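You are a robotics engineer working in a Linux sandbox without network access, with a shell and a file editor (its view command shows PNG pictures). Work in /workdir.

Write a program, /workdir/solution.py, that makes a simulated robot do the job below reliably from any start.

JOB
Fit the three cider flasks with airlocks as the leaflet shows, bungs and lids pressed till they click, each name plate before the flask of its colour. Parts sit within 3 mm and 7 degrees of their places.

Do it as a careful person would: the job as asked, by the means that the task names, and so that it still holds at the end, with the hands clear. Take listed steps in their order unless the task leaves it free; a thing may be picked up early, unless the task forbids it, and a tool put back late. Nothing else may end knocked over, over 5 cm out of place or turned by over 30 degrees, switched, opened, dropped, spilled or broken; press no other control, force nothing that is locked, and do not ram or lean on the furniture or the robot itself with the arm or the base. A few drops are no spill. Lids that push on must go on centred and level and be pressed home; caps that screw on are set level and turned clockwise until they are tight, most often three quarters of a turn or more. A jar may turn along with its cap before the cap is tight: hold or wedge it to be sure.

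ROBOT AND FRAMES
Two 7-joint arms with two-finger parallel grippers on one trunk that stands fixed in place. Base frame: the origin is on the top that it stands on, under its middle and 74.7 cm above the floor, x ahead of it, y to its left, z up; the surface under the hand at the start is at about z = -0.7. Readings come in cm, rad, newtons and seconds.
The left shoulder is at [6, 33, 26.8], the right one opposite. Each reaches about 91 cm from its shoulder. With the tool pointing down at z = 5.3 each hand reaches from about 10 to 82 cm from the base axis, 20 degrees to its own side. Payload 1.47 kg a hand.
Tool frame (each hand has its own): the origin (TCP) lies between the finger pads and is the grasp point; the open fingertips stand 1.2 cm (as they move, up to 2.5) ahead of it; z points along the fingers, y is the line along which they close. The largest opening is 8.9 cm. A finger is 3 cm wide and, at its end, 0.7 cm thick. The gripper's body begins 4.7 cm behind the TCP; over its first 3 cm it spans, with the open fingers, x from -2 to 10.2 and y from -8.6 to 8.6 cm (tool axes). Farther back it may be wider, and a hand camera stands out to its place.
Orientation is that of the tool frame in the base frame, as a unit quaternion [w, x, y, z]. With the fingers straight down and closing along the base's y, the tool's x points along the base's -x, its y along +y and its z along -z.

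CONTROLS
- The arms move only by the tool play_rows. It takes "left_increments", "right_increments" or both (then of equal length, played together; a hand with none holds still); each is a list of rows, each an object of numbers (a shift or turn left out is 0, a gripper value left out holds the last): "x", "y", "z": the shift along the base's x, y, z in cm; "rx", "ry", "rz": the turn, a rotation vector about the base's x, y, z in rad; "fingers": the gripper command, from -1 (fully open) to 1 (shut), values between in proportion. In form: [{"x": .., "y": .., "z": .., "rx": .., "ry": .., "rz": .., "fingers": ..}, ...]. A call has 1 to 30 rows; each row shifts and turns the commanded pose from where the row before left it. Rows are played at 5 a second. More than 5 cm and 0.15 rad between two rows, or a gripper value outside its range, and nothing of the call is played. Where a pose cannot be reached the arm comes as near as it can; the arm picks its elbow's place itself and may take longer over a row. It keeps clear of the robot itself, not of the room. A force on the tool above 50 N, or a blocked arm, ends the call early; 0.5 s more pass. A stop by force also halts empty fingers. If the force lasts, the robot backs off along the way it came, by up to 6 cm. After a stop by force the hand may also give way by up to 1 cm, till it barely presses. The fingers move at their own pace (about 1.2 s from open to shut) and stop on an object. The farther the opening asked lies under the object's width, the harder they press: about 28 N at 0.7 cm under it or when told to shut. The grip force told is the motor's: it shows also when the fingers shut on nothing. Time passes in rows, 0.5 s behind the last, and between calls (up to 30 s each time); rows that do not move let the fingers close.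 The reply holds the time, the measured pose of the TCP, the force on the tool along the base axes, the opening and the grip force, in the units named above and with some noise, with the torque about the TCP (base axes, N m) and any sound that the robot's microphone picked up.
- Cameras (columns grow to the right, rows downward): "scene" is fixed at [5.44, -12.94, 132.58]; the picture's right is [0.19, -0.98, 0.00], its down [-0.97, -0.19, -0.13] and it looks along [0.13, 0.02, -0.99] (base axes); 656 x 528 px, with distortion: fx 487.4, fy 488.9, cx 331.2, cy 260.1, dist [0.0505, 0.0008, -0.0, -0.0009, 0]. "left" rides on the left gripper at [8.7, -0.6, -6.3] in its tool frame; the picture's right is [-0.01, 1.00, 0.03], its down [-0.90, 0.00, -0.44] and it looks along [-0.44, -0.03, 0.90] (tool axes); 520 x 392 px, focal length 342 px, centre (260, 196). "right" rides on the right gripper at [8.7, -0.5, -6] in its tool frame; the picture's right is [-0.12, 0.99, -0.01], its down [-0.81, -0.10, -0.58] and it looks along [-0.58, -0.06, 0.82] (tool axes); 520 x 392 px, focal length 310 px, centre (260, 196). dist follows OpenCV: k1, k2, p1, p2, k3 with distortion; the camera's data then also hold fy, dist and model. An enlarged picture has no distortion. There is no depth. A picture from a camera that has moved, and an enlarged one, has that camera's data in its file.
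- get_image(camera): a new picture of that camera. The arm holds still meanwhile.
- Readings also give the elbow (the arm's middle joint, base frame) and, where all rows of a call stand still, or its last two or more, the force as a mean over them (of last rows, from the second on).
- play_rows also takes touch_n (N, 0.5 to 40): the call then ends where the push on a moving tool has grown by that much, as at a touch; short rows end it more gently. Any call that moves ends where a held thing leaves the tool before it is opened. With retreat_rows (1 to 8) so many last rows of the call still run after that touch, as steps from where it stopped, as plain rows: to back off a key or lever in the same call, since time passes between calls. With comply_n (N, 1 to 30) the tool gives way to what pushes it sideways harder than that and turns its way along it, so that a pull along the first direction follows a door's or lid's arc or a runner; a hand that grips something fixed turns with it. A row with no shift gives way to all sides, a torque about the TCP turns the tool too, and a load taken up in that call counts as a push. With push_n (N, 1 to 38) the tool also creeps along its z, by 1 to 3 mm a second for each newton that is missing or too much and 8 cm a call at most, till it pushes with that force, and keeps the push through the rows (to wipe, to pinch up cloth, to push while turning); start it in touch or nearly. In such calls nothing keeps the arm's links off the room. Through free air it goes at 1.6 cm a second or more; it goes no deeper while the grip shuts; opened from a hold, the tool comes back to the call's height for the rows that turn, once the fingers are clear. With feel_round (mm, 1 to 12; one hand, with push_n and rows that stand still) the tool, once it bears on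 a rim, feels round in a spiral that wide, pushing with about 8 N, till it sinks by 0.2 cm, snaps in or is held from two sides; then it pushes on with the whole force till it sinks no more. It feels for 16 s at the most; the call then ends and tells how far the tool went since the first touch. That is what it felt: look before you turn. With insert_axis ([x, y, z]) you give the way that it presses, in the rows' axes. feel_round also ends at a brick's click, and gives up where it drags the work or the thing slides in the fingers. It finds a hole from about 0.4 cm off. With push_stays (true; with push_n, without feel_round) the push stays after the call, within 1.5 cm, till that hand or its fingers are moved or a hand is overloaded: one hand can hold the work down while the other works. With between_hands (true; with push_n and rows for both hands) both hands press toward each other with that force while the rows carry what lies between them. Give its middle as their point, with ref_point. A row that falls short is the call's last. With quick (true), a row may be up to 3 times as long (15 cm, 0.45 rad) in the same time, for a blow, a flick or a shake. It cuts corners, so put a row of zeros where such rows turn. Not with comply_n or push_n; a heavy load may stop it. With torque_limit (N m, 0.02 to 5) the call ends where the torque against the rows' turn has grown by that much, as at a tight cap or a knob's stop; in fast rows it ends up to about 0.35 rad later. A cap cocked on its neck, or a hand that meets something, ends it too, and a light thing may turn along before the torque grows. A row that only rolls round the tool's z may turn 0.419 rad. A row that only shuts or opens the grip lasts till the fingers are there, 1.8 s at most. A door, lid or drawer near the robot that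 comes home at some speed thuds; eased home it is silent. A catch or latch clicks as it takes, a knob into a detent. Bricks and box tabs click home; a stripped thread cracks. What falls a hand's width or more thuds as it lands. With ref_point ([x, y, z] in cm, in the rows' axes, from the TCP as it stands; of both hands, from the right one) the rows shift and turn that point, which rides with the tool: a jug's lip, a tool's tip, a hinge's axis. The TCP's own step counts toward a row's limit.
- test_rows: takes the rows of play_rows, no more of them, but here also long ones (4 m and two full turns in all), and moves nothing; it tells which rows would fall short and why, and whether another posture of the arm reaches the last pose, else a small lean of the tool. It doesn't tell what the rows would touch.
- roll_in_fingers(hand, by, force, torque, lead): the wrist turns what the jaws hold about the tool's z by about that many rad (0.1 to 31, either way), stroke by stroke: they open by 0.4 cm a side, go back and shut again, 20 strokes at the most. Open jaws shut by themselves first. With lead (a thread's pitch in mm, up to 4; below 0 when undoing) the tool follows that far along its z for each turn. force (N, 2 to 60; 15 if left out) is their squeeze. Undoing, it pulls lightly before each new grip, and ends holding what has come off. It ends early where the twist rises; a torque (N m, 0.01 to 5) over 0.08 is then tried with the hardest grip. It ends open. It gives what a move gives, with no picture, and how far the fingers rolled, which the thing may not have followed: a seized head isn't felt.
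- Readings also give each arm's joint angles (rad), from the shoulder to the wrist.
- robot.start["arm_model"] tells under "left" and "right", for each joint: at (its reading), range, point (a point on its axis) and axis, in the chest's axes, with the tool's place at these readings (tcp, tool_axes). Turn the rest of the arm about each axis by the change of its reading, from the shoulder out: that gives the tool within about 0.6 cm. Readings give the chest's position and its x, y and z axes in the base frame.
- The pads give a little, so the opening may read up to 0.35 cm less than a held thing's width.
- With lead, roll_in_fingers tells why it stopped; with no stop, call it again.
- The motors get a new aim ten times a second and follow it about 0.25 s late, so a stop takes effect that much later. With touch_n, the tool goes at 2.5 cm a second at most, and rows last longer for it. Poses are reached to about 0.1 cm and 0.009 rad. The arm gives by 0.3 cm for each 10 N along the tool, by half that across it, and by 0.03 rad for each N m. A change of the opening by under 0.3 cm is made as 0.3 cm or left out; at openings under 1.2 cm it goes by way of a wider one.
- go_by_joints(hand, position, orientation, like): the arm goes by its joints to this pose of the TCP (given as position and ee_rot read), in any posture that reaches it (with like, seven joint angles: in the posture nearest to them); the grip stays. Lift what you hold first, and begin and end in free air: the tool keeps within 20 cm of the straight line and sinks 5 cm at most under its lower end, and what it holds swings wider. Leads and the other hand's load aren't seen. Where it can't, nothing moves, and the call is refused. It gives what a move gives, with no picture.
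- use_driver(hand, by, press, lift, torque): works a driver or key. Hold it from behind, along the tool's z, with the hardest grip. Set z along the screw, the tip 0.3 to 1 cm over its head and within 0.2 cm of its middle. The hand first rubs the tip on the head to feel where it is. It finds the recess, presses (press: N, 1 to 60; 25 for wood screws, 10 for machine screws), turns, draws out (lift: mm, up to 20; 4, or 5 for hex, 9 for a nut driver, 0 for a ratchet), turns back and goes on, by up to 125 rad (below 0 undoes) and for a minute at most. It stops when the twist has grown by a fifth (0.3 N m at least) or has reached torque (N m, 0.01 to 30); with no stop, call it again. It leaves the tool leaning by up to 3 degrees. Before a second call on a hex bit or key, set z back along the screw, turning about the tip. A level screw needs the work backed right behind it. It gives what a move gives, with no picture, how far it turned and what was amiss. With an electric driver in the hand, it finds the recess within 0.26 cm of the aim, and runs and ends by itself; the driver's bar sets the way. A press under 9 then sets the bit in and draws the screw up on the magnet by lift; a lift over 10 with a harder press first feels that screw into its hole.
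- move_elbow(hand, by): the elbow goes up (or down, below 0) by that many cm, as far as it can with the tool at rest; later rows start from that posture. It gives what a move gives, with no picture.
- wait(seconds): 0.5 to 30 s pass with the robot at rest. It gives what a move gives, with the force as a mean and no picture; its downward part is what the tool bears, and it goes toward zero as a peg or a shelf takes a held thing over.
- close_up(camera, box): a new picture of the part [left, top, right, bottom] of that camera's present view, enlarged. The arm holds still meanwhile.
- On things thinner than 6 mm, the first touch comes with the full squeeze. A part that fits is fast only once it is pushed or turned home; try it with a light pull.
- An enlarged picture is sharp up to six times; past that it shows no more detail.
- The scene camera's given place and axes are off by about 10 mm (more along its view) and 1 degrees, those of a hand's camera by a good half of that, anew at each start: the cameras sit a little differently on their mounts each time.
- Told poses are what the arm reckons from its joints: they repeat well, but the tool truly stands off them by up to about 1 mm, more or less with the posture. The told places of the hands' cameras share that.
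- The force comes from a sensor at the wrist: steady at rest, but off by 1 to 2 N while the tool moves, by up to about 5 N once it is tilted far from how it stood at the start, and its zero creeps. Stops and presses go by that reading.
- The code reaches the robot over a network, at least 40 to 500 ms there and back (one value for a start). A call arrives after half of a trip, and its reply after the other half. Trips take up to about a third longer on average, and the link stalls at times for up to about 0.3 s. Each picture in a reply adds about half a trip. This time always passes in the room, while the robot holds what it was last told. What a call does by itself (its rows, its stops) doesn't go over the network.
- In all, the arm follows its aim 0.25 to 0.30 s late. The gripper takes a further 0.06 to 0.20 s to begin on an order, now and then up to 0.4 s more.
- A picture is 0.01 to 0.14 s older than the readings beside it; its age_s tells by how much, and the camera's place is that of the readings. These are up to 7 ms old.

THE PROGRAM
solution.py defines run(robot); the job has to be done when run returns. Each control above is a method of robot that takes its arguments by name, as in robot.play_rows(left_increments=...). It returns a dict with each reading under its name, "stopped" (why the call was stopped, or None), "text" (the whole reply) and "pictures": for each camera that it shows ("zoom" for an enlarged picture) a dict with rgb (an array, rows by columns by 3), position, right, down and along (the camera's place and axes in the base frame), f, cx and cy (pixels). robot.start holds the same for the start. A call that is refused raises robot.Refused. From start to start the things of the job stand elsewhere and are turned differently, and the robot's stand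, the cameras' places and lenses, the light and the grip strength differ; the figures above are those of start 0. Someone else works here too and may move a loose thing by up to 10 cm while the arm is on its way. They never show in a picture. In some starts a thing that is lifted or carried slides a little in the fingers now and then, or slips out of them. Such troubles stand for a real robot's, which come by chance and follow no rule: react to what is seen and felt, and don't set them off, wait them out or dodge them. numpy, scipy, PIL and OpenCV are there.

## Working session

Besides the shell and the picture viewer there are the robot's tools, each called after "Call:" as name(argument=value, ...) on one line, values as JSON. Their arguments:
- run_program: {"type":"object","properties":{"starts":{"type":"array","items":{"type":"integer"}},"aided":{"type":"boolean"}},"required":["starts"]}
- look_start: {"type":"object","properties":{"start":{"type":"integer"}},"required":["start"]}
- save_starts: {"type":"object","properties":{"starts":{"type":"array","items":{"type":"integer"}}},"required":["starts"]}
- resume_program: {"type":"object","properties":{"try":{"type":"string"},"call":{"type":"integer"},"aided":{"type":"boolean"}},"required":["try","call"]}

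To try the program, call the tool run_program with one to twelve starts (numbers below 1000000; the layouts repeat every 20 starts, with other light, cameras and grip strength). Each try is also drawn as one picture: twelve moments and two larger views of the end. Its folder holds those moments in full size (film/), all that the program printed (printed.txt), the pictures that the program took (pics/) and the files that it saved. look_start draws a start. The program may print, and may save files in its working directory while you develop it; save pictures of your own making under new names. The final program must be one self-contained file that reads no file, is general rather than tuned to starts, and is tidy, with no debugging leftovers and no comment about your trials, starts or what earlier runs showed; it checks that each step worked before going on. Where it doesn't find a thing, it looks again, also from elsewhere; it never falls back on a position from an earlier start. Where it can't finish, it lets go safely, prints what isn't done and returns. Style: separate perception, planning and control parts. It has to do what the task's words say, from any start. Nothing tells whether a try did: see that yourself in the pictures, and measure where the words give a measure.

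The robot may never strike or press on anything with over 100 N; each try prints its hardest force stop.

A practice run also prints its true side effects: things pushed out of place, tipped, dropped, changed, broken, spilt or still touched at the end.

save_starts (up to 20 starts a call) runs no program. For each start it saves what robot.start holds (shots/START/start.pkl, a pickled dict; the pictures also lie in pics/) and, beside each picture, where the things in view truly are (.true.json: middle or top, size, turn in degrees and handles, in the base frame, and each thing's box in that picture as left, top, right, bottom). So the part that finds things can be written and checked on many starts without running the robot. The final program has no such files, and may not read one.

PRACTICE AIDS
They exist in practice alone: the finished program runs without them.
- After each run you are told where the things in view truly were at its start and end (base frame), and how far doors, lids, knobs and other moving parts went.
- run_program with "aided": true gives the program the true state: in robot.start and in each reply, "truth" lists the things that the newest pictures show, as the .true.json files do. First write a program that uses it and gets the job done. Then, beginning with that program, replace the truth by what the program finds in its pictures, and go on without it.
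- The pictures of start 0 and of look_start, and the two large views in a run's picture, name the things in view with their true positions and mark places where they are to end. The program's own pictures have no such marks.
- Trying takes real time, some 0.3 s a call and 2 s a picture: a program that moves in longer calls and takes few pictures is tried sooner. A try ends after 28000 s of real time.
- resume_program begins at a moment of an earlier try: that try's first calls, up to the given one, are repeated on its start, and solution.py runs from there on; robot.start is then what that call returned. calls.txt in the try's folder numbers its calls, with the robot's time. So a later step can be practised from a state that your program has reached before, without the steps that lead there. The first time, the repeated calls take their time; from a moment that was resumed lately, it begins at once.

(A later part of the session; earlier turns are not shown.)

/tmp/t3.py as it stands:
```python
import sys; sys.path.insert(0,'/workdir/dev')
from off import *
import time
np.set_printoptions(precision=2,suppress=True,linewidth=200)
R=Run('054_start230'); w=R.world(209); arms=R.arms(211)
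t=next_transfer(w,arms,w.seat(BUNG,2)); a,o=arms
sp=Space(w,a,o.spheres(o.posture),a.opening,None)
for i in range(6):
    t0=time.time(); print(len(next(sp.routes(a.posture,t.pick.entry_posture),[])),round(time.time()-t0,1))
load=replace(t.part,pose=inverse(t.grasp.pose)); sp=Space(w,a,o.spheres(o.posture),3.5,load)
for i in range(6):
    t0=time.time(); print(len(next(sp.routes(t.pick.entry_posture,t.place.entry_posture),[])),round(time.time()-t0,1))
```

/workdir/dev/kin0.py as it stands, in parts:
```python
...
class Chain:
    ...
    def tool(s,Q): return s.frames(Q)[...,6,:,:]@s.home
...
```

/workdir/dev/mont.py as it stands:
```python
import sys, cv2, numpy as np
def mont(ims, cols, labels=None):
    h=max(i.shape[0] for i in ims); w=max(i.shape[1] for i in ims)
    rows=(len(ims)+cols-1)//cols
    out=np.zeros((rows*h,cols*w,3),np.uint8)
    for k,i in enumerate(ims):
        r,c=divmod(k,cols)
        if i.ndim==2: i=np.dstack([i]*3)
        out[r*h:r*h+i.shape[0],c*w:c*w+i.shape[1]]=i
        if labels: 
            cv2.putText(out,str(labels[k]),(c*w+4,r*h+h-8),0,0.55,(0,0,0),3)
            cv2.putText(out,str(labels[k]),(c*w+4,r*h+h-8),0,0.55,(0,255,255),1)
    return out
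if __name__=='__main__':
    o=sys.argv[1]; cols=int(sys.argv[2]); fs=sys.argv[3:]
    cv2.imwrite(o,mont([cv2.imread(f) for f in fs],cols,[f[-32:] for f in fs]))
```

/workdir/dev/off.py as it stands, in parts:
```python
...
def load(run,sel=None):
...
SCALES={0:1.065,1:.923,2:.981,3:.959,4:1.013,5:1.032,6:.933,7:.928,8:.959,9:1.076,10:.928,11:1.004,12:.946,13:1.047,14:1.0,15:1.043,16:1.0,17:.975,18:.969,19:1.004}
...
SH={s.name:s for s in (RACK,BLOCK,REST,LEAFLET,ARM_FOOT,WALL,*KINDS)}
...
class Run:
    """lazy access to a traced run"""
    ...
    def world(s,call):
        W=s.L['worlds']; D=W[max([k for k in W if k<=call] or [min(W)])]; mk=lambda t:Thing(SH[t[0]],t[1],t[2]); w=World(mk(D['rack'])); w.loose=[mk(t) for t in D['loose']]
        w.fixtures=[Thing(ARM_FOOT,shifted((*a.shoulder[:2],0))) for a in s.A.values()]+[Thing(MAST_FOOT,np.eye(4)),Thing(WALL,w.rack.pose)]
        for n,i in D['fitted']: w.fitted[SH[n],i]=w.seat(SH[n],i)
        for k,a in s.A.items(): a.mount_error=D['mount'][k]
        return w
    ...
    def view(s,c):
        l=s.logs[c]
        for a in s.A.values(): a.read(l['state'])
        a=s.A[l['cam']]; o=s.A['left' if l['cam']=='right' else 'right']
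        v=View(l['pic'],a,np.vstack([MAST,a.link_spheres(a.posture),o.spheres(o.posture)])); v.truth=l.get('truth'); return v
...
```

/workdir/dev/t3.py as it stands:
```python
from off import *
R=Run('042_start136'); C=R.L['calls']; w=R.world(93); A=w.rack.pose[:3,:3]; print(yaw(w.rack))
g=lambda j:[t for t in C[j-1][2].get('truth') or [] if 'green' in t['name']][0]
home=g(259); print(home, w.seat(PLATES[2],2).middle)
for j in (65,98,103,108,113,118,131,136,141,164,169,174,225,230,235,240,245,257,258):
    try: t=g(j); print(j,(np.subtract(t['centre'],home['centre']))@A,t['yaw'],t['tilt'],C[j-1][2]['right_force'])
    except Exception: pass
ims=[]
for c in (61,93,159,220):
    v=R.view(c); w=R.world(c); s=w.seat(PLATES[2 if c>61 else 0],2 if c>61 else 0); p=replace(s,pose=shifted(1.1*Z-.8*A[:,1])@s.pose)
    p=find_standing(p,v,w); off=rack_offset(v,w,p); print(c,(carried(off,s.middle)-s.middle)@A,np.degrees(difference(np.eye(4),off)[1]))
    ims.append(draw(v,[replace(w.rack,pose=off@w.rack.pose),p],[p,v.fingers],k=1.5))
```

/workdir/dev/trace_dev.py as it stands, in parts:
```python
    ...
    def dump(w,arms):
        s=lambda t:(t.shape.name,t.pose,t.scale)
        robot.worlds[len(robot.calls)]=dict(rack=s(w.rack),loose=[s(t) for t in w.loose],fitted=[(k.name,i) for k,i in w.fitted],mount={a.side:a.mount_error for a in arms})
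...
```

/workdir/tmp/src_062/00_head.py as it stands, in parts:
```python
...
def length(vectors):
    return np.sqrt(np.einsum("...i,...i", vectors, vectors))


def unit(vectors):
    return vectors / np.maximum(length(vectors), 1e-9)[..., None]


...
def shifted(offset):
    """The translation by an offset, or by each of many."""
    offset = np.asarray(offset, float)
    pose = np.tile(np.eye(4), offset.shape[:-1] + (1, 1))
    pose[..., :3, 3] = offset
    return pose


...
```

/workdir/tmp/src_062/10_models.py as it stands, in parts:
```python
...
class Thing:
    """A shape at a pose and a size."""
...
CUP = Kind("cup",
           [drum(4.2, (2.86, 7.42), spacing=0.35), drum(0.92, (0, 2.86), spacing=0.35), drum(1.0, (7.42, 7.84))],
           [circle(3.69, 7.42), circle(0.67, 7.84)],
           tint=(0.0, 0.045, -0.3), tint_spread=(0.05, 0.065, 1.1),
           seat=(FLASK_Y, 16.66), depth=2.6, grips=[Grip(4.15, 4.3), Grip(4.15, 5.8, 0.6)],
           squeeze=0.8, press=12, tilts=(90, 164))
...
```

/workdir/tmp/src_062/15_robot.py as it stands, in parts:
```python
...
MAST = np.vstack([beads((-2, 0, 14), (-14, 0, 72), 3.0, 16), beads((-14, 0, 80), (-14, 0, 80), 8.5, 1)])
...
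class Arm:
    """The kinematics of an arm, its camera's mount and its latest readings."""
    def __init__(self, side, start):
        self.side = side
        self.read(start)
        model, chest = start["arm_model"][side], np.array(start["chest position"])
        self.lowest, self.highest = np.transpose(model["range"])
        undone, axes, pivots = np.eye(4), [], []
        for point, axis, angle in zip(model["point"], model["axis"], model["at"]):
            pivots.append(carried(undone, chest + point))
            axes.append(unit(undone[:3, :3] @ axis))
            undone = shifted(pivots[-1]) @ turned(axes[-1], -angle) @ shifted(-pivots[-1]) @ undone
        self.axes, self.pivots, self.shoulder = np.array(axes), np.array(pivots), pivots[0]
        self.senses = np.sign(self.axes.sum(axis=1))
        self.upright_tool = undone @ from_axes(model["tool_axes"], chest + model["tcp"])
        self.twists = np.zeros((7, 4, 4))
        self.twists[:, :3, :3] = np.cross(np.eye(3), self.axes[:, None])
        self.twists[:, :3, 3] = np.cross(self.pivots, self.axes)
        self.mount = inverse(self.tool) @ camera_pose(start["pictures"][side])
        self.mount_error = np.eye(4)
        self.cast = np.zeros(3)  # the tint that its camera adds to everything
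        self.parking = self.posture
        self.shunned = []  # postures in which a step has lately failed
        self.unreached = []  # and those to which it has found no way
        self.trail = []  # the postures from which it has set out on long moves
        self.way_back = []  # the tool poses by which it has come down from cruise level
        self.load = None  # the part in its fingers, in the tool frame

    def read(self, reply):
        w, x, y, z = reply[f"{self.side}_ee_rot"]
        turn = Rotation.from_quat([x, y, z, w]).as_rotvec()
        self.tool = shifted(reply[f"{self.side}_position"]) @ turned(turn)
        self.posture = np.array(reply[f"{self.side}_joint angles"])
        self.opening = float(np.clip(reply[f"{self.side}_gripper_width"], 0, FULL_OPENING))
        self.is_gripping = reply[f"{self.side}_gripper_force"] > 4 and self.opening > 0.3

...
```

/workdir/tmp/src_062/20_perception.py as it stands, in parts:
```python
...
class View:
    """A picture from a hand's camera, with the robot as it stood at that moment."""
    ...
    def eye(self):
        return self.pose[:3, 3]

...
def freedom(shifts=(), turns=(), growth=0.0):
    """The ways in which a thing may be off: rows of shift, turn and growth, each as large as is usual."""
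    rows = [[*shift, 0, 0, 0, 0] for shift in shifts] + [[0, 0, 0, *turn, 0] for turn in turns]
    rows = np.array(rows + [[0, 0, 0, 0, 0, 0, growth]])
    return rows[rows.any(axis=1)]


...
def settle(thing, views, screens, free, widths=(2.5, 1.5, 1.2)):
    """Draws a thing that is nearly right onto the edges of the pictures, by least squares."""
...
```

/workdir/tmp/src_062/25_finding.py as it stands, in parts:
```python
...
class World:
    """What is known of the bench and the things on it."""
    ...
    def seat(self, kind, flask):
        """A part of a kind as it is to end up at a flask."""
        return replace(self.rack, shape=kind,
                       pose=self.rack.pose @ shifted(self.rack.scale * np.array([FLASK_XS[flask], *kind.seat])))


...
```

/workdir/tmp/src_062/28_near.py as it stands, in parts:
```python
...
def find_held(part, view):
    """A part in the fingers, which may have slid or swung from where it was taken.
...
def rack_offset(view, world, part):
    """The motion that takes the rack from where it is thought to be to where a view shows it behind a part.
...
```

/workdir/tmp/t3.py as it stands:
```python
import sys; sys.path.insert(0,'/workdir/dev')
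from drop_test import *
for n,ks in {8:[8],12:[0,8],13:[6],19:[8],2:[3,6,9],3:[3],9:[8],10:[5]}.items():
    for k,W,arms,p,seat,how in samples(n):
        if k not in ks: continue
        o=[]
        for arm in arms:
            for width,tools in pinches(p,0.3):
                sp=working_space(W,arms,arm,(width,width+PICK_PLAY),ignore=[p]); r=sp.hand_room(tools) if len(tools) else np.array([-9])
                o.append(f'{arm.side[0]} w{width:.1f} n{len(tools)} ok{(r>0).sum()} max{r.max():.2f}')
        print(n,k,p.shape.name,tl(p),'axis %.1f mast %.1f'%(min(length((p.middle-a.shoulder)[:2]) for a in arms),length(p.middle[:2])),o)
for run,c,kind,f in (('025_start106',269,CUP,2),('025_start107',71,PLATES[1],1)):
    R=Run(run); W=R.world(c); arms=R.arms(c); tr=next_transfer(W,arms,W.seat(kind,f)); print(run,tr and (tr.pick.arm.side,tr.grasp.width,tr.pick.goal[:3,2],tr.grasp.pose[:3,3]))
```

```bash
cd /workdir/dev; cat liddrop.py verdict.py; python liddrop.py 062
```

```text
"""true shift of the bell when a lid is let go and pressed, in the tool's level axes"""
from off import *
np.set_printoptions(formatter={'float':lambda x:'%+.2f'%x})
for run in sys.argv[1:]:
  for d in sorted(glob.glob(f'/workdir/runs/{run}*')):
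    try: L=pickle.load(open(d+'/log.pkl','rb'))
    except Exception: continue
    C=L['calls']
    for i,(n,k,r) in enumerate(C):
        if n!='play_rows' or not isinstance(r,dict) or not isinstance(C[i-1][2],dict): continue
        h='left' if 'left_increments' in k else 'right'
        if 'fingers' not in k[h+'_increments'][0]: continue
        p=np.array(r[h+'_position'])
        def tr(j): return {t['name'].split()[-1]:t for t in C[j][2].get('truth') or [] if length((t['centre']-p)[:2])<3 and t['centre'][2]>12}
        a,b=tr(i-1),tr(i)
        if 'lid' not in a or 'cup' not in a or C[i-1][2][h+'_gripper_force']<5: continue
        w,x,y,z=r[h+'_ee_rot']; M=Rotation.from_quat([x,y,z,w]).as_matrix(); yy=unit(M[:,1]*(1,1,0)); xx=np.cross(yy,-Z); A=np.array([xx,yy,Z]).T
        j0=max(j for j in range(i) if C[j][0]=='get_image')+1
        rel=np.mean([np.subtract(tr(j)['lid']['centre'],C[j][2][h+'_position']) for j in range(j0,i)],0)
        S=lambda u,v:(np.subtract(u['centre'],v['centre'])@A)[:2]
        e=tr(min(i+5,len(C)-1)); s=L['worlds'][max(L['worlds'])]['rack'][2]
        print(d[-3:],i+1,h[0],'s%.2f'%s,'t%+3d'%np.degrees(np.arcsin(M[:,2]@xx)),'w%.2f'%(C[i-1][2][h+'_gripper_width']/s),'lid',((rel+C[i-1][2][h+'_position']-a['cup']['centre'])@A)[:2],a['lid']['tilt'],'fall %.1f'%(a['lid']['centre'][2]-b['lid']['centre'][2]),
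              *(['bell',S(a['bell'],a['cup']),'shift',S(b['bell'],a['bell']),b['bell']['tilt'],'end',S(e['bell'],e['cup'])] if 'bell' in a and 'bell' in e else []))
"""verdict.py RUNS: last known true pose of each part against its seat"""
from off import *
for run in sys.argv[1:]:
  for d in sorted(glob.glob(f'/workdir/runs/{run}*')):
    R=Run(d.split('/')[-1])
    if not R.L['worlds']: print(d[-8:],'no world'); continue
    w=R.world(10**6); S={(k,i):w.seat(k,i) for i in range(3) for k in [PLATES[i]]+AIRLOCK}; last={}
    for n,k,r in R.L['calls']:
        for t in (r.get('truth') or []) if isinstance(r,dict) else []:
            for key,s in S.items():
                if NAMES.get(t['name']) is key[0] and length(s.middle-t['centre'])<2.5: last[key]=(t['centre']-s.middle,t['tilt'])
    base=np.median([e for (k,i),(e,t) in last.items() if k is BUNG] or [np.zeros(3)],axis=0); out=[]
    for name,ks in [('plate',PLATES)]+[(k.name,[k]) for k in AIRLOCK]:
        E=[(length(e-base),t) for (k,i),(e,t) in last.items() if k in ks] or [(9,9)]
        e,t=np.max(E,axis=0); out.append(f'{name} {len(E)} {e:.2f}/{t:.0f}'+(' !!!' if e>.3 or t>6 or len(E)<3 else ''))
    print(d[-8:],' | '.join(out))
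241 494 l s0.92 t +0 w4.23 lid [+0.06 -0.04] 0 fall 0.6 bell [-0.07 -0.07] shift [+0.00 +0.00] 0 end [-0.07 +0.07]
241 532 l s0.92 t +0 w4.42 lid [-0.02 +0.01] 0 fall 0.7 bell [-0.14 -0.00] shift [+0.00 +0.00] 0 end [-0.14 -0.00]
241 567 l s0.92 t +0 w4.42 lid [-0.02 +0.08] 0 fall 0.6 bell [+0.00 +0.00] shift [+0.00 +0.00] 0 end [+0.14 -0.04]
249 540 r s1.08 t +0 w3.91 lid [-0.00 -0.07] 0 fall 0.5 bell [+0.00 +0.00] shift [+0.00 +0.00] 0 end [+0.00 +0.00]
249 571 r s1.08 t +0 w4.38 lid [+0.09 +0.03] 0 fall 0.5 bell [+0.00 +0.00] shift [+0.00 +0.00] 0 end [-0.03 +0.09]
249 610 r s1.08 t +0 w4.05 lid [+0.01 +0.02] 0 fall 0.6 bell [-0.05 +0.13] shift [-0.13 -0.05] 0 end [-0.09 +0.04]
251 465 r s1.00 t +0 w4.10 lid [-0.01 +0.01] 0 fall 0.6 bell [+0.09 +0.05] shift [+0.00 +0.00] 0 end [+0.09 +0.05]
251 502 r s1.00 t +0 w4.10 lid [-0.06 +0.07] 0 fall 0.5 bell [-0.12 +0.08] shift [+0.00 +0.00] 0 end [+0.00 +0.00]
251 540 r s1.00 t +0 w4.07 lid [+0.04 -0.06] 0 fall 0.6 bell [+0.00 +0.00] shift [+0.00 +0.00] 0 end [+0.00 +0.00]
253 440 l s1.05 t +0 w4.31 lid [+0.07 -0.07] 0 fall 0.5 bell [+0.00 +0.00] shift [+0.00 +0.00] 0 end [-0.01 +0.14]
253 470 l s1.05 t +0 w4.41 lid [-0.06 +0.03] 0 fall 0.5 bell [+0.00 +0.00] shift [+0.00 +0.00] 0 end [+0.14 -0.18]
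253 501 l s1.05 t +0 w4.15 lid [+0.01 -0.01] 0 fall 0.5 bell [-0.06 -0.13] shift [+0.00 +0.00] 0 end [+0.03 -0.09]
254 529 r s1.00 t +0 w4.46 lid [-0.00 +0.04] 0 fall 0.5 bell [+0.00 +0.00] shift [+0.00 +0.00] 0 end [-0.11 -0.09]
257 450 l s0.97 t +0 w4.11 lid [+0.09 +0.03] 0 fall 0.7 bell [+0.09 +0.04] shift [+0.00 +0.00] 0 end [+0.00 +0.00]
257 485 r s0.97 t +0 w4.36 lid [-0.08 +0.04] 1 fall 0.5 bell [+0.00 +0.00] shift [-0.08 +0.06] 0 end [+0.00 +0.00]
257 523 r s0.97 t-15 w4.24 lid [-0.08 -0.00] 0 fall 0.5 bell [+0.00 +0.00] shift [-0.10 -0.02] 0 end [-0.10 -0.02]
258 412 r s0.96 t +0 w4.36 lid [-0.02 +0.01] 0 fall 0.5 bell [+0.00 +0.00] shift [+0.00 +0.00] 0 end [+0.00 +0.00]
258 453 l s0.96 t +0 w4.40 lid [-0.13 +0.02] 0 fall 0.6 bell [+0.00 +0.00] shift [-0.21 +0.24] 0 end [-0.21 +0.24]
258 494 r s0.96 t +0 w4.40 lid [+0.02 +0.03] 1 fall 0.6 bell [+0.00 +0.00] shift [+0.00 +0.00] 0 end [-0.01 +0.10]
259 480 r s1.01 t +0 w4.33 lid [-0.05 +0.08] 0 fall 0.5 bell [+0.00 +0.00] shift [+0.08 +0.06] 0 end [+0.08 +0.06]
259 524 r s1.01 t +0 w4.45 lid [-0.09 +0.08] 0 fall 0.6 bell [+0.00 +0.00] shift [-0.05 +0.13] 0 end [+0.04 +0.09]
259 561 r s1.01 t +0 w4.43 lid [+0.00 +0.00] 0 fall 0.5 bell [-0.09 -0.03] shift [+0.00 +0.00] 0 end [+0.00 +0.00]
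260 398 r s1.07 t+14 w4.21 lid [+0.02 +0.00] 0 fall 0.5 bell [-0.06 +0.08] shift [+0.00 +0.00] 0 end [-0.06 +0.08]
260 429 r s1.07 t +0 w4.10 lid [-0.08 -0.01] 0 fall 0.4 bell [-0.09 -0.04] shift [+0.00 +0.00] 0 end [+0.00 +0.00]
260 464 r s1.07 t +0 w4.10 lid [+0.02 +0.09] 0 fall 0.5 bell [+0.00 +0.00] shift [+0.00 +0.00] 0 end [-0.06 +0.13]
261 532 l s0.91 t +0 w3.94 lid [+0.15 +0.05] 1 fall 0.8 bell [-0.07 -0.07] shift [+0.21 +0.07] 0 end [+0.07 +0.07]
261 567 l s0.91 t +0 w4.52 lid [+0.13 +0.00] 0 fall 0.6 bell [-0.21 -0.07] shift [+0.35 +0.07] 2 end [+0.14 -0.00]
261 608 l s0.91 t +0 w4.37 lid [+0.18 +0.11] 0 fall 0.8 bell [+0.09 +0.05] shift [-0.26 -0.15] 0 end [-0.12 -0.19]
262 432 r s0.98 t +0 w4.33 lid [+0.01 +0.04] 0 fall 0.6 bell [+0.07 +0.08] shift [+0.00 +0.00] 0 end [+0.07 +0.08]
262 468 r s0.98 t +0 w4.42 lid [+0.11 +0.04] 0 fall 0.5 bell [+0.09 -0.04] shift [+0.00 +0.00] 0 end [+0.09 -0.04]
262 505 r s0.98 t +0 w4.33 lid [+0.08 +0.00] 0 fall 0.5 bell [+0.13 -0.06] shift [+0.28 +0.10] 1 end [+0.41 +0.03]
263 446 r s0.96 t +0 w4.41 lid [+0.07 -0.06] 0 fall 0.4 bell [+0.01 +0.10] shift [+0.00 +0.00] 0 end [+0.11 +0.09]
263 482 r s0.96 t +0 w3.96 lid [-0.02 -0.08] 1 fall 0.0 bell [+0.14 +0.17] shift [-0.04 +0.09] 0 end [+0.06 +0.36]
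263 523 r s0.96 t +0 w4.33 lid [-0.00 -0.03] 0 fall 0.5 bell [+0.00 +0.00] shift [+0.00 +0.00] 0 end [+0.04 +0.09]
```

```bash
cd /workdir/dev; timeout 500 python liddrop.py 039 041 042 043 044 051 054 061 062 > ../tmp/lids.txt; cat > t1.py <<'E'
import re,numpy as np
np.set_printoptions(precision=2,suppress=True,linewidth=170)
R=[]
for l in open('/workdir/tmp/lids.txt'):
    n=re.findall(r'[-+]?\d+\.?\d*',l)
    if len(n)==16: R.append(list(map(float,n)))
R=np.array(R); L=np.linalg.norm
lid,fall,b0,sh,end=R[:,5:7],R[:,8],R[:,9:11],R[:,11:13],R[:,14:16]; pr=end-b0-sh
print(len(R),'lid',lid.mean(0),lid.std(0),'b0',b0.mean(0),b0.std(0),'shift',sh.mean(0),sh.std(0),'press',pr.mean(0),pr.std(0),'end',end.mean(0),end.std(0))
print('end>',[(t,(L(end,axis=1)>t).sum()) for t in (.15,.2,.25,.3,.35)])
for a,b in ((0,.04),(.04,.07),(.07,.1),(.1,.13),(.13,1)):
    m=(L(lid,axis=1)>=a)&(L(lid,axis=1)<b); print(a,b,m.sum(),'shift>.17',(L(sh[m],axis=1)>.17).sum(),'press>.17',(L(pr[m],axis=1)>.17).sum(),'end>.25',(L(end[m],axis=1)>.25).sum())
print(np.corrcoef(lid[:,0],fall)[0,1])
for r in R[L(end,axis=1)>.25]: print(r)
E
python t1.py; ls centre_* t3.py x_*.py; cat x_drop.py
```

```text
170 lid [ 0.02 -0.  ] [0.06 0.05] b0 [ 0.01 -0.  ] [0.07 0.06] shift [0.01 0.  ] [0.07 0.05] press [-0.    0.01] [0.06 0.07] end [0.03 0.02] [0.1  0.09]
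end> [(0.15, np.int64(29)), (0.2, np.int64(27)), (0.25, np.int64(9)), (0.3, np.int64(6)), (0.35, np.int64(5))]
0 0.04 57 shift>.17 1 press>.17 1 end>.25 1
0.04 0.07 27 shift>.17 2 press>.17 1 end>.25 1
0.07 0.1 54 shift>.17 2 press>.17 2 end>.25 3
0.1 0.13 16 shift>.17 0 press>.17 0 end>.25 1
0.13 1 16 shift>.17 6 press>.17 0 end>.25 3
0.31676495922129405
[121.   456.     0.92   0.     4.25   0.16   0.04   0.     0.9    0.09   0.05   0.22   0.01   4.     0.34   0.2 ]
[136.   579.     1.   -14.     4.03   0.1   -0.02   0.     0.9    0.1   -0.02   0.1   -0.02   0.     0.29  -0.06]
[126.   419.     0.93   0.     3.95   0.04   0.01   1.     0.9    0.     0.    -0.2   -0.3    1.    -0.11  -0.26]
[215.   433.     1.05  14.     4.13   0.13  -0.14   0.     0.7    0.13  -0.06   0.17  -0.15   0.     0.3   -0.21]
[221.   484.     0.92   0.     4.24   0.02   0.01   0.     0.6    0.     0.     0.27   0.08   5.     0.41   0.12]
[242.   435.     0.98  14.     4.21   0.09  -0.03   0.     0.8   -0.04  -0.09   0.22   0.     0.     0.27  -0.13]
[258.   453.     0.96   0.     4.4   -0.13   0.02   0.     0.6    0.     0.    -0.21   0.24   0.    -0.21   0.24]
[262.   505.     0.98   0.     4.33   0.08   0.     0.     0.5    0.13  -0.06   0.28   0.1    1.     0.41   0.03]
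[263.   482.     0.96   0.     3.96  -0.02  -0.08   1.     0.     0.14   0.17  -0.04   0.09   0.     0.06   0.36]
centre_cases.py
centre_test.py
t3.py
x_calib.py
x_dev.py
x_drop.py
x_fling.py
x_jump.py
x_mech.py
x_probe.py
x_self.py
x_short.py
x_survey.py
x_toss.py
def run(robot):
    import sys,io,contextlib; sys.path.insert(0,'/workdir/dev')
    from rec import Rec, watchdog
    import trace_dev
    watchdog(900); robot=Rec(robot); G=dict(globals()); G['Driver']=type('D',(Driver,),{}); trace_dev.install(G,robot)
    np.set_printoptions(formatter={'float':lambda x:'%+.2f'%x})
    job=Job(robot); job.scout.survey(); d,w=job.driver,job.world; arm=d.arms[0]
    i=min(range(3),key=lambda i:length(w.seat(LID,i).middle-arm.tool[:3,3])); seat=w.seat(LID,i)
    T=lambda:{t['name'].split()[-1]:t for t in robot.last.get('truth') or [] if length((t['centre']-seat.middle)[:2])<3.5 and t['centre'][2]>12}
    def show(): return ' '.join(f"{k}{np.round(np.subtract(T()[k]['centre'],(35,10.2,0)),1).tolist()[:2+(k=='lid')]}/{T()[k]['tilt']}" for k in ('bell','lid','cup') if k in T()).replace(',','').replace('0.0','0')
    d.move(arm,shifted(.6*Z)@arm.tool); d.look(arm); d.play(arm,[{}])
    arm.load=replace(seat,pose=inverse(arm.tool)@shifted(T()['lid']['centre']-seat.middle)@seat.pose)
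    def aim():
        view=d.look(arm); held=find_held(replace(arm.load,pose=view.tool@arm.load.pose),view); arm.load=replace(held,pose=inverse(view.tool)@held.pose)
        return rack_offset(view,w,held)@seat.pose@inverse(arm.load.pose)
    def centre(goal):
        for n in range(14):
            e=carried(goal,arm.load.pose[:3,3])-carried(arm.tool,arm.load.pose[:3,3])
            if length(e[:2])<.02+.002*n and abs(e[2])<.1: break
            d.play(arm,[dict(zip('xyz',(.5*e+.04*(-1)**(n//2)*Z).tolist()))])
        return n,-e
    def sweep(goal):
        d.move(arm,shifted(1.05*Z)@goal,.5); a=np.arange(14)*np.pi/6; r=.92
        P=np.array([(0,0),(r/2,0),*np.c_[r*np.cos(a),r*np.sin(a)],(r/2,0),(0,0)]); d.play(arm,[dict(x=float(x),y=float(y)) for x,y in np.diff(P,axis=0)])
    try:
        goal=aim()
        for o in TRIALS:
            g=shifted((*o,H))@goal; d.move(arm,g,.4); n,e=centre(g); print(o,n,e,show(),end=' -> ')
            load,arm.load=arm.load,None; op=arm.opening; d.set_fingers(arm,op+.8); print(show(),end=' -> ')
            d.move(arm,shifted(.05*Z)@goal,.4); d.set_fingers(arm,3.0); arm.load=load; print(show(),arm.opening,flush=True)
            d.move(arm,shifted(1.05*Z)@goal,.4)
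            b=T().get('bell')
            if not b or length(np.subtract(b['centre'],T()['cup']['centre'])[:2])>.15: sweep(goal)
            d.move(arm,shifted(2.4*Z)@goal,.5); goal=aim()
        g=shifted((0,0,H))@goal; d.move(arm,g,.4); n,e=centre(g); print(n,e,show(),end=' -> '); arm.load=None; d.set_fingers(arm,5.2); print(show())
        d.move(arm,shifted((.15,.1,2.6))@goal); d.set_fingers(arm,1.5); print(show()); d.sink(arm,shifted(Z)@goal,4); print(show(),arm.tool[:3,3]); d.sink(arm,arm.tool,40); print(show(),arm.tool[:3,3]); d.move(arm,shifted(3*Z)@arm.tool); print(show())
    finally: robot.save()
H=.9
TRIALS=[(0,0),(.06,0),(-.06,0),(0,.06),(0,-.06),(0,0),(.12,0),(-.12,0),(0,.12),(0,-.12)]
```

```bash
cd /workdir/dev; cat > centre_data.py <<'E'
"""last view before each release of a lid or bell, with the true offset against the cup"""
from off import *
out=[]
for run in sys.argv[2:]:
  for d in sorted(glob.glob(f'/workdir/runs/{run}*')):
    try: R=Run(d.split('/')[-1])
    except Exception: continue
    C=R.L['calls']
    for i,(n,k,r) in enumerate(C):
        if n!='play_rows' or not isinstance(r,dict) or not isinstance(C[i-1][2],dict): continue
        h='left' if 'left_increments' in k else 'right'
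        if 'fingers' not in k[h+'_increments'][0]: continue
        p=np.array(r[h+'_position'])
        def tr(j): return {t['name'].split()[-1]:t for t in (C[j][2].get('truth') or [] if isinstance(C[j][2],dict) else []) if length((t['centre']-p)[:2])<3 and t['centre'][2]>12}
        a=tr(i-1); name='lid' if 'lid' in a else 'bell'
        if name not in a or 'cup' not in a or C[i-1][2][h+'_gripper_force']<5: continue
        j0=max(j for j in range(i) if C[j][0]=='get_image')+1
        try:
            rel=np.array([np.subtract(tr(j)[name]['centre'],C[j][2][h+'_position']) for j in range(j0,i)]); rel=(rel.min(0)+rel.max(0))/4+rel.mean(0)/2
            w=R.world(j0); v=R.view(j0); A=v.arm; W=R.L['worlds']; D=W[max(k for k in W if k<=j0)]
            out.append(dict(run=d[-3:],c=j0,name=name,side=h,log=R.logs[j0],start={k:(x if k!='pictures' else {s:{a:b for a,b in q.items() if a!='rgb'} for s,q in x.items()}) for k,x in R.L['start'].items()},world=D,cast=A.cast,
                 part=rel+v.tool[:3,3],cup=np.array(tr(j0)['cup']['centre']),size=tr(j0)['cup']['size'],tilt=(tr(j0)[name]['tilt'],tr(j0)['cup']['tilt']),n=i-j0,bung=np.array(tr(j0)['bung']['centre']) if 'bung' in tr(j0) else None))
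        except KeyError as e: pass
pickle.dump(out,open(f'/workdir/data/centre{sys.argv[1]}.pkl','wb')); print(len(out))
E
export OMP_NUM_THREADS=1; (timeout 560 python centre_data.py 0 042 043 044 051 & timeout 560 python centre_data.py 1 054 061 062; wait); grep -n "finger_shape" -A14 ../src/15_robot.py | head -50
```

```text
120
199
51:def finger_shape(opening):
52-    """The two fingers in the tool frame."""
53-    half, tip = opening / 2, fingertip(opening)
54-    solids = []
55-    for side in (-1, 1):
56-        solids.append(box(around(0, PAD_WIDTH), (side * half, side * (half + 0.7)), (tip - 4.6, tip)))
57-        solids.append(box(around(0, 1.8), (side * (half + 0.1), side * (half + 1.35)), (tip - 5.4, tip - 0.9)))
58-    return Shape("fingers", solids)
59-
60-
61-def hand_spheres(opening, mount):
62-    """Spheres that cover the gripper and its camera, in the tool frame."""
63-    half, tip, swing = opening / 2, fingertip(opening), finger_swing(opening) + 0.5
64-    knuckle = np.array([0, 3.5 + 4.7 * np.sin(swing), 4.7 * np.cos(swing) - 9.1])
65-    side = np.vstack(
```

```bash
cd /workdir/dev; cat > centre_lib.py <<'E'
from off import *
np.set_printoptions(formatter={'float':lambda x:'%+.3f'%x})
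def cases(name=None):
    for d in sum([pickle.load(open(f'/workdir/data/centre{i}.pkl','rb')) for i in (0,1)],[]):
        if name and d['name']!=name or d['n']<3: continue
        A={k:Arm(k,d['start']) for k in('left','right')}; D=d['world']
        for k,a in A.items(): a.read(d['log']['state']); a.mount_error=D['mount'][k]
        a=A[d['side']]; a.cast=d['cast']; v=View(d['log']['pic'],a,MAST[:1])
        mk=lambda t:Thing(SH[t[0]],t[1],t[2]); w=World(mk(D['rack']))
        for n,i in D['fitted']: w.fitted[SH[n],i]=w.seat(SH[n],i)
        cup=min((w.seat(CUP,i) for i in range(3)),key=lambda c:length(c.middle-d['cup'])); K=SH[d['name']]
        held=replace(cup,shape=K); held.pose=shifted(d['part']-held.middle)@held.pose
        yy=unit(v.tool[:3,1]*(1,1,0)); xx=np.cross(yy,-Z); d['A']=np.array([xx,yy,Z]).T; d['lean']=np.degrees(np.arcsin(v.tool[:3,2]@xx))
        yield d,v,w,held,cup
def stats(tag,E):
    E=np.array(E); print(tag,len(E),'mean',E.mean(0),'sd',E.std(0),'n>.1',(length(E[:,:2])>.1).sum(),'n>.13',(length(E[:,:2])>.13).sum())
E
cat > t1.py <<'E'
from centre_lib import *
for name in ('lid','bell'):
    E={k:[] for k in ('now','free','held','cup','cupfree')}; M=[]
    for d,v,w,held,cup in cases(name):
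        h=find_held(held,v); c0=replace(cup,pose=rack_offset(v,w,h)@cup.pose)
        c1=settle(c0,[v],[h],freedom(.3*np.eye(3)),(2.5,1.5,1.2,1.0)); t=d['part']-d['cup']
        E['now'].append((h.middle-c0.middle-t)@d['A']); E['free'].append((h.middle-c1.middle-t)@d['A']); E['held'].append((h.middle-d['part'])@d['A']); E['cup'].append((c0.middle-d['cup'])@d['A']); E['cupfree'].append((c1.middle-d['cup'])@d['A'])
        M.append((int(d['run']),d['c'],d['lean'],w.rack.scale/SCALES[int(d['run'])%20]-1))
    for k in E: stats(name+' '+k,E[k])
    if name=='lid':
      for m,a,b,c,e in zip(M,E['now'],E['free'],E['held'],E['cup']):
        if max(length(a[:2]),length(b[:2]))>.11: print('%d %d %+3.0f %+.3f'%m,a,b,c,e)
E
python t1.py
```

```text
lid now 155 mean [-0.014 +0.005 -0.068] sd [+0.051 +0.044 +0.091] n>.1 17 n>.13 5
lid free 155 mean [-0.035 +0.004 -0.125] sd [+0.057 +0.044 +0.088] n>.1 28 n>.13 15
lid held 155 mean [-0.033 -0.010 -0.067] sd [+0.067 +0.107 +0.104] n>.1 69 n>.13 45
lid cup 155 mean [-0.019 -0.015 +0.001] sd [+0.076 +0.102 +0.058] n>.1 68 n>.13 44
lid cupfree 155 mean [+0.002 -0.014 +0.058] sd [+0.077 +0.102 +0.127] n>.1 58 n>.13 42
129 514  +0 +0.001 [-0.089 +0.025 -0.133] [-0.191 +0.027 -0.365] [-0.070 -0.049 -0.075] [+0.019 -0.073 +0.057]
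129 551  -0 +0.001 [-0.054 +0.006 -0.132] [-0.165 +0.009 -0.389] [-0.066 -0.099 -0.075] [-0.012 -0.104 +0.057]
132 679  -0 -0.001 [+0.121 +0.036 +0.089] [+0.108 +0.036 +0.064] [+0.095 +0.179 -0.110] [-0.026 +0.143 -0.200]
136 605 +15 -0.003 [-0.057 -0.037 -0.082] [-0.114 -0.037 -0.329] [+0.001 -0.091 -0.019] [+0.058 -0.054 +0.063]
126 378  -0 +0.001 [-0.066 +0.111 -0.070] [-0.053 +0.111 -0.042] [+0.123 +0.129 -0.174] [+0.189 +0.018 -0.104]
202 463  +1 -0.007 [-0.116 +0.024 -0.244] [-0.064 +0.024 -0.132] [-0.145 +0.049 -0.278] [-0.029 +0.025 -0.034]
210 441  -0 +0.002 [-0.074 +0.039 +0.049] [-0.153 +0.040 -0.109] [-0.128 +0.008 +0.094] [-0.054 -0.031 +0.045]
210 473  +0 +0.002 [-0.219 -0.021 -0.051] [-0.176 -0.019 +0.038] [+0.008 -0.128 -0.005] [+0.228 -0.106 +0.045]
211 547 -15 +0.001 [-0.062 +0.058 -0.043] [-0.125 +0.068 -0.142] [-0.173 +0.000 -0.036] [-0.112 -0.058 +0.007]
215 420 +15 +0.004 [-0.097 +0.097 -0.086] [-0.146 +0.098 -0.348] [-0.078 +0.125 +0.015] [+0.018 +0.028 +0.101]
215 457 +15 +0.004 [-0.093 +0.072 -0.043] [-0.131 +0.074 -0.239] [-0.077 +0.126 +0.058] [+0.015 +0.054 +0.101]
219 483 +15 +0.003 [+0.018 +0.113 +0.039] [-0.026 +0.106 -0.134] [+0.035 +0.055 +0.087] [+0.016 -0.057 +0.048]
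219 550  -0 +0.003 [-0.090 +0.000 -0.073] [-0.121 -0.006 -0.139] [-0.023 +0.007 -0.026] [+0.067 +0.007 +0.048]
227 471  +0 +0.001 [-0.101 +0.045 -0.056] [-0.132 +0.047 -0.125] [-0.061 +0.040 -0.059] [+0.040 -0.005 -0.003]
230 387  +0 -0.001 [-0.074 +0.053 -0.059] [-0.097 +0.053 -0.114] [-0.029 +0.029 -0.061] [+0.045 -0.024 -0.002]
243 416 +15 -0.001 [-0.092 +0.027 -0.009] [-0.137 +0.024 -0.225] [+0.032 +0.041 -0.009] [+0.124 +0.014 +0.001]
244 445 -15 -0.003 [-0.109 +0.075 -0.118] [-0.074 +0.074 -0.059] [-0.094 +0.020 -0.146] [+0.015 -0.055 -0.029]
246 462  +0 +0.003 [+0.012 +0.034 +0.116] [-0.133 +0.036 -0.215] [-0.124 -0.028 +0.110] [-0.136 -0.062 -0.006]
246 499  -0 +0.003 [-0.027 +0.117 +0.127] [-0.138 +0.111 -0.137] [-0.114 +0.045 +0.120] [-0.087 -0.071 -0.006]
246 531  +0 +0.003 [+0.020 +0.060 +0.128] [-0.109 +0.056 -0.163] [-0.027 +0.024 +0.122] [-0.047 -0.036 -0.006]
247 769  +0 +0.004 [-0.063 -0.004 +0.078] [-0.177 -0.021 -0.198] [-0.162 +0.145 +0.106] [-0.100 +0.149 +0.028]
250 438  -0 -0.001 [+0.066 +0.010 -0.138] [+0.149 +0.010 +0.041] [+0.097 +0.017 -0.062] [+0.031 +0.007 +0.076]
249 564  -0 -0.001 [-0.093 -0.012 -0.144] [-0.112 -0.011 -0.189] [-0.121 -0.040 -0.082] [-0.029 -0.028 +0.063]
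261 519  -0 -0.009 [-0.096 -0.059 -0.343] [-0.005 -0.053 -0.141] [-0.154 -0.218 -0.409] [-0.058 -0.159 -0.065]
261 559  -1 -0.009 [-0.130 -0.001 -0.269] [-0.039 +0.004 -0.075] [-0.151 -0.227 -0.335] [-0.020 -0.226 -0.065]
261 593  -0 -0.009 [-0.136 -0.078 -0.366] [-0.056 -0.073 -0.194] [-0.135 -0.196 -0.432] [+0.001 -0.118 -0.065]
263 433  -0 +0.002 [-0.055 +0.030 +0.069] [-0.144 +0.024 -0.122] [+0.065 +0.275 -0.010] [+0.120 +0.246 -0.079]
263 506  -0 +0.002 [-0.016 -0.080 +0.065] [-0.116 -0.086 -0.148] [+0.050 +0.279 -0.014] [+0.065 +0.359 -0.079]
bell now 158 mean [-0.023 -0.002 -0.070] sd [+0.065 +0.051 +0.091] n>.1 42 n>.13 16
bell free 158 mean [-0.048 -0.002 -0.130] sd [+0.068 +0.051 +0.069] n>.1 51 n>.13 27
bell held 158 mean [-0.052 -0.004 -0.071] sd [+0.082 +0.114 +0.104] n>.1 93 n>.13 65
bell cup 158 mean [-0.029 -0.002 -0.001] sd [+0.080 +0.104 +0.058] n>.1 76 n>.13 56
bell cupfree 158 mean [-0.004 -0.002 +0.059] sd [+0.081 +0.105 +0.103] n>.1 79 n>.13 54
```

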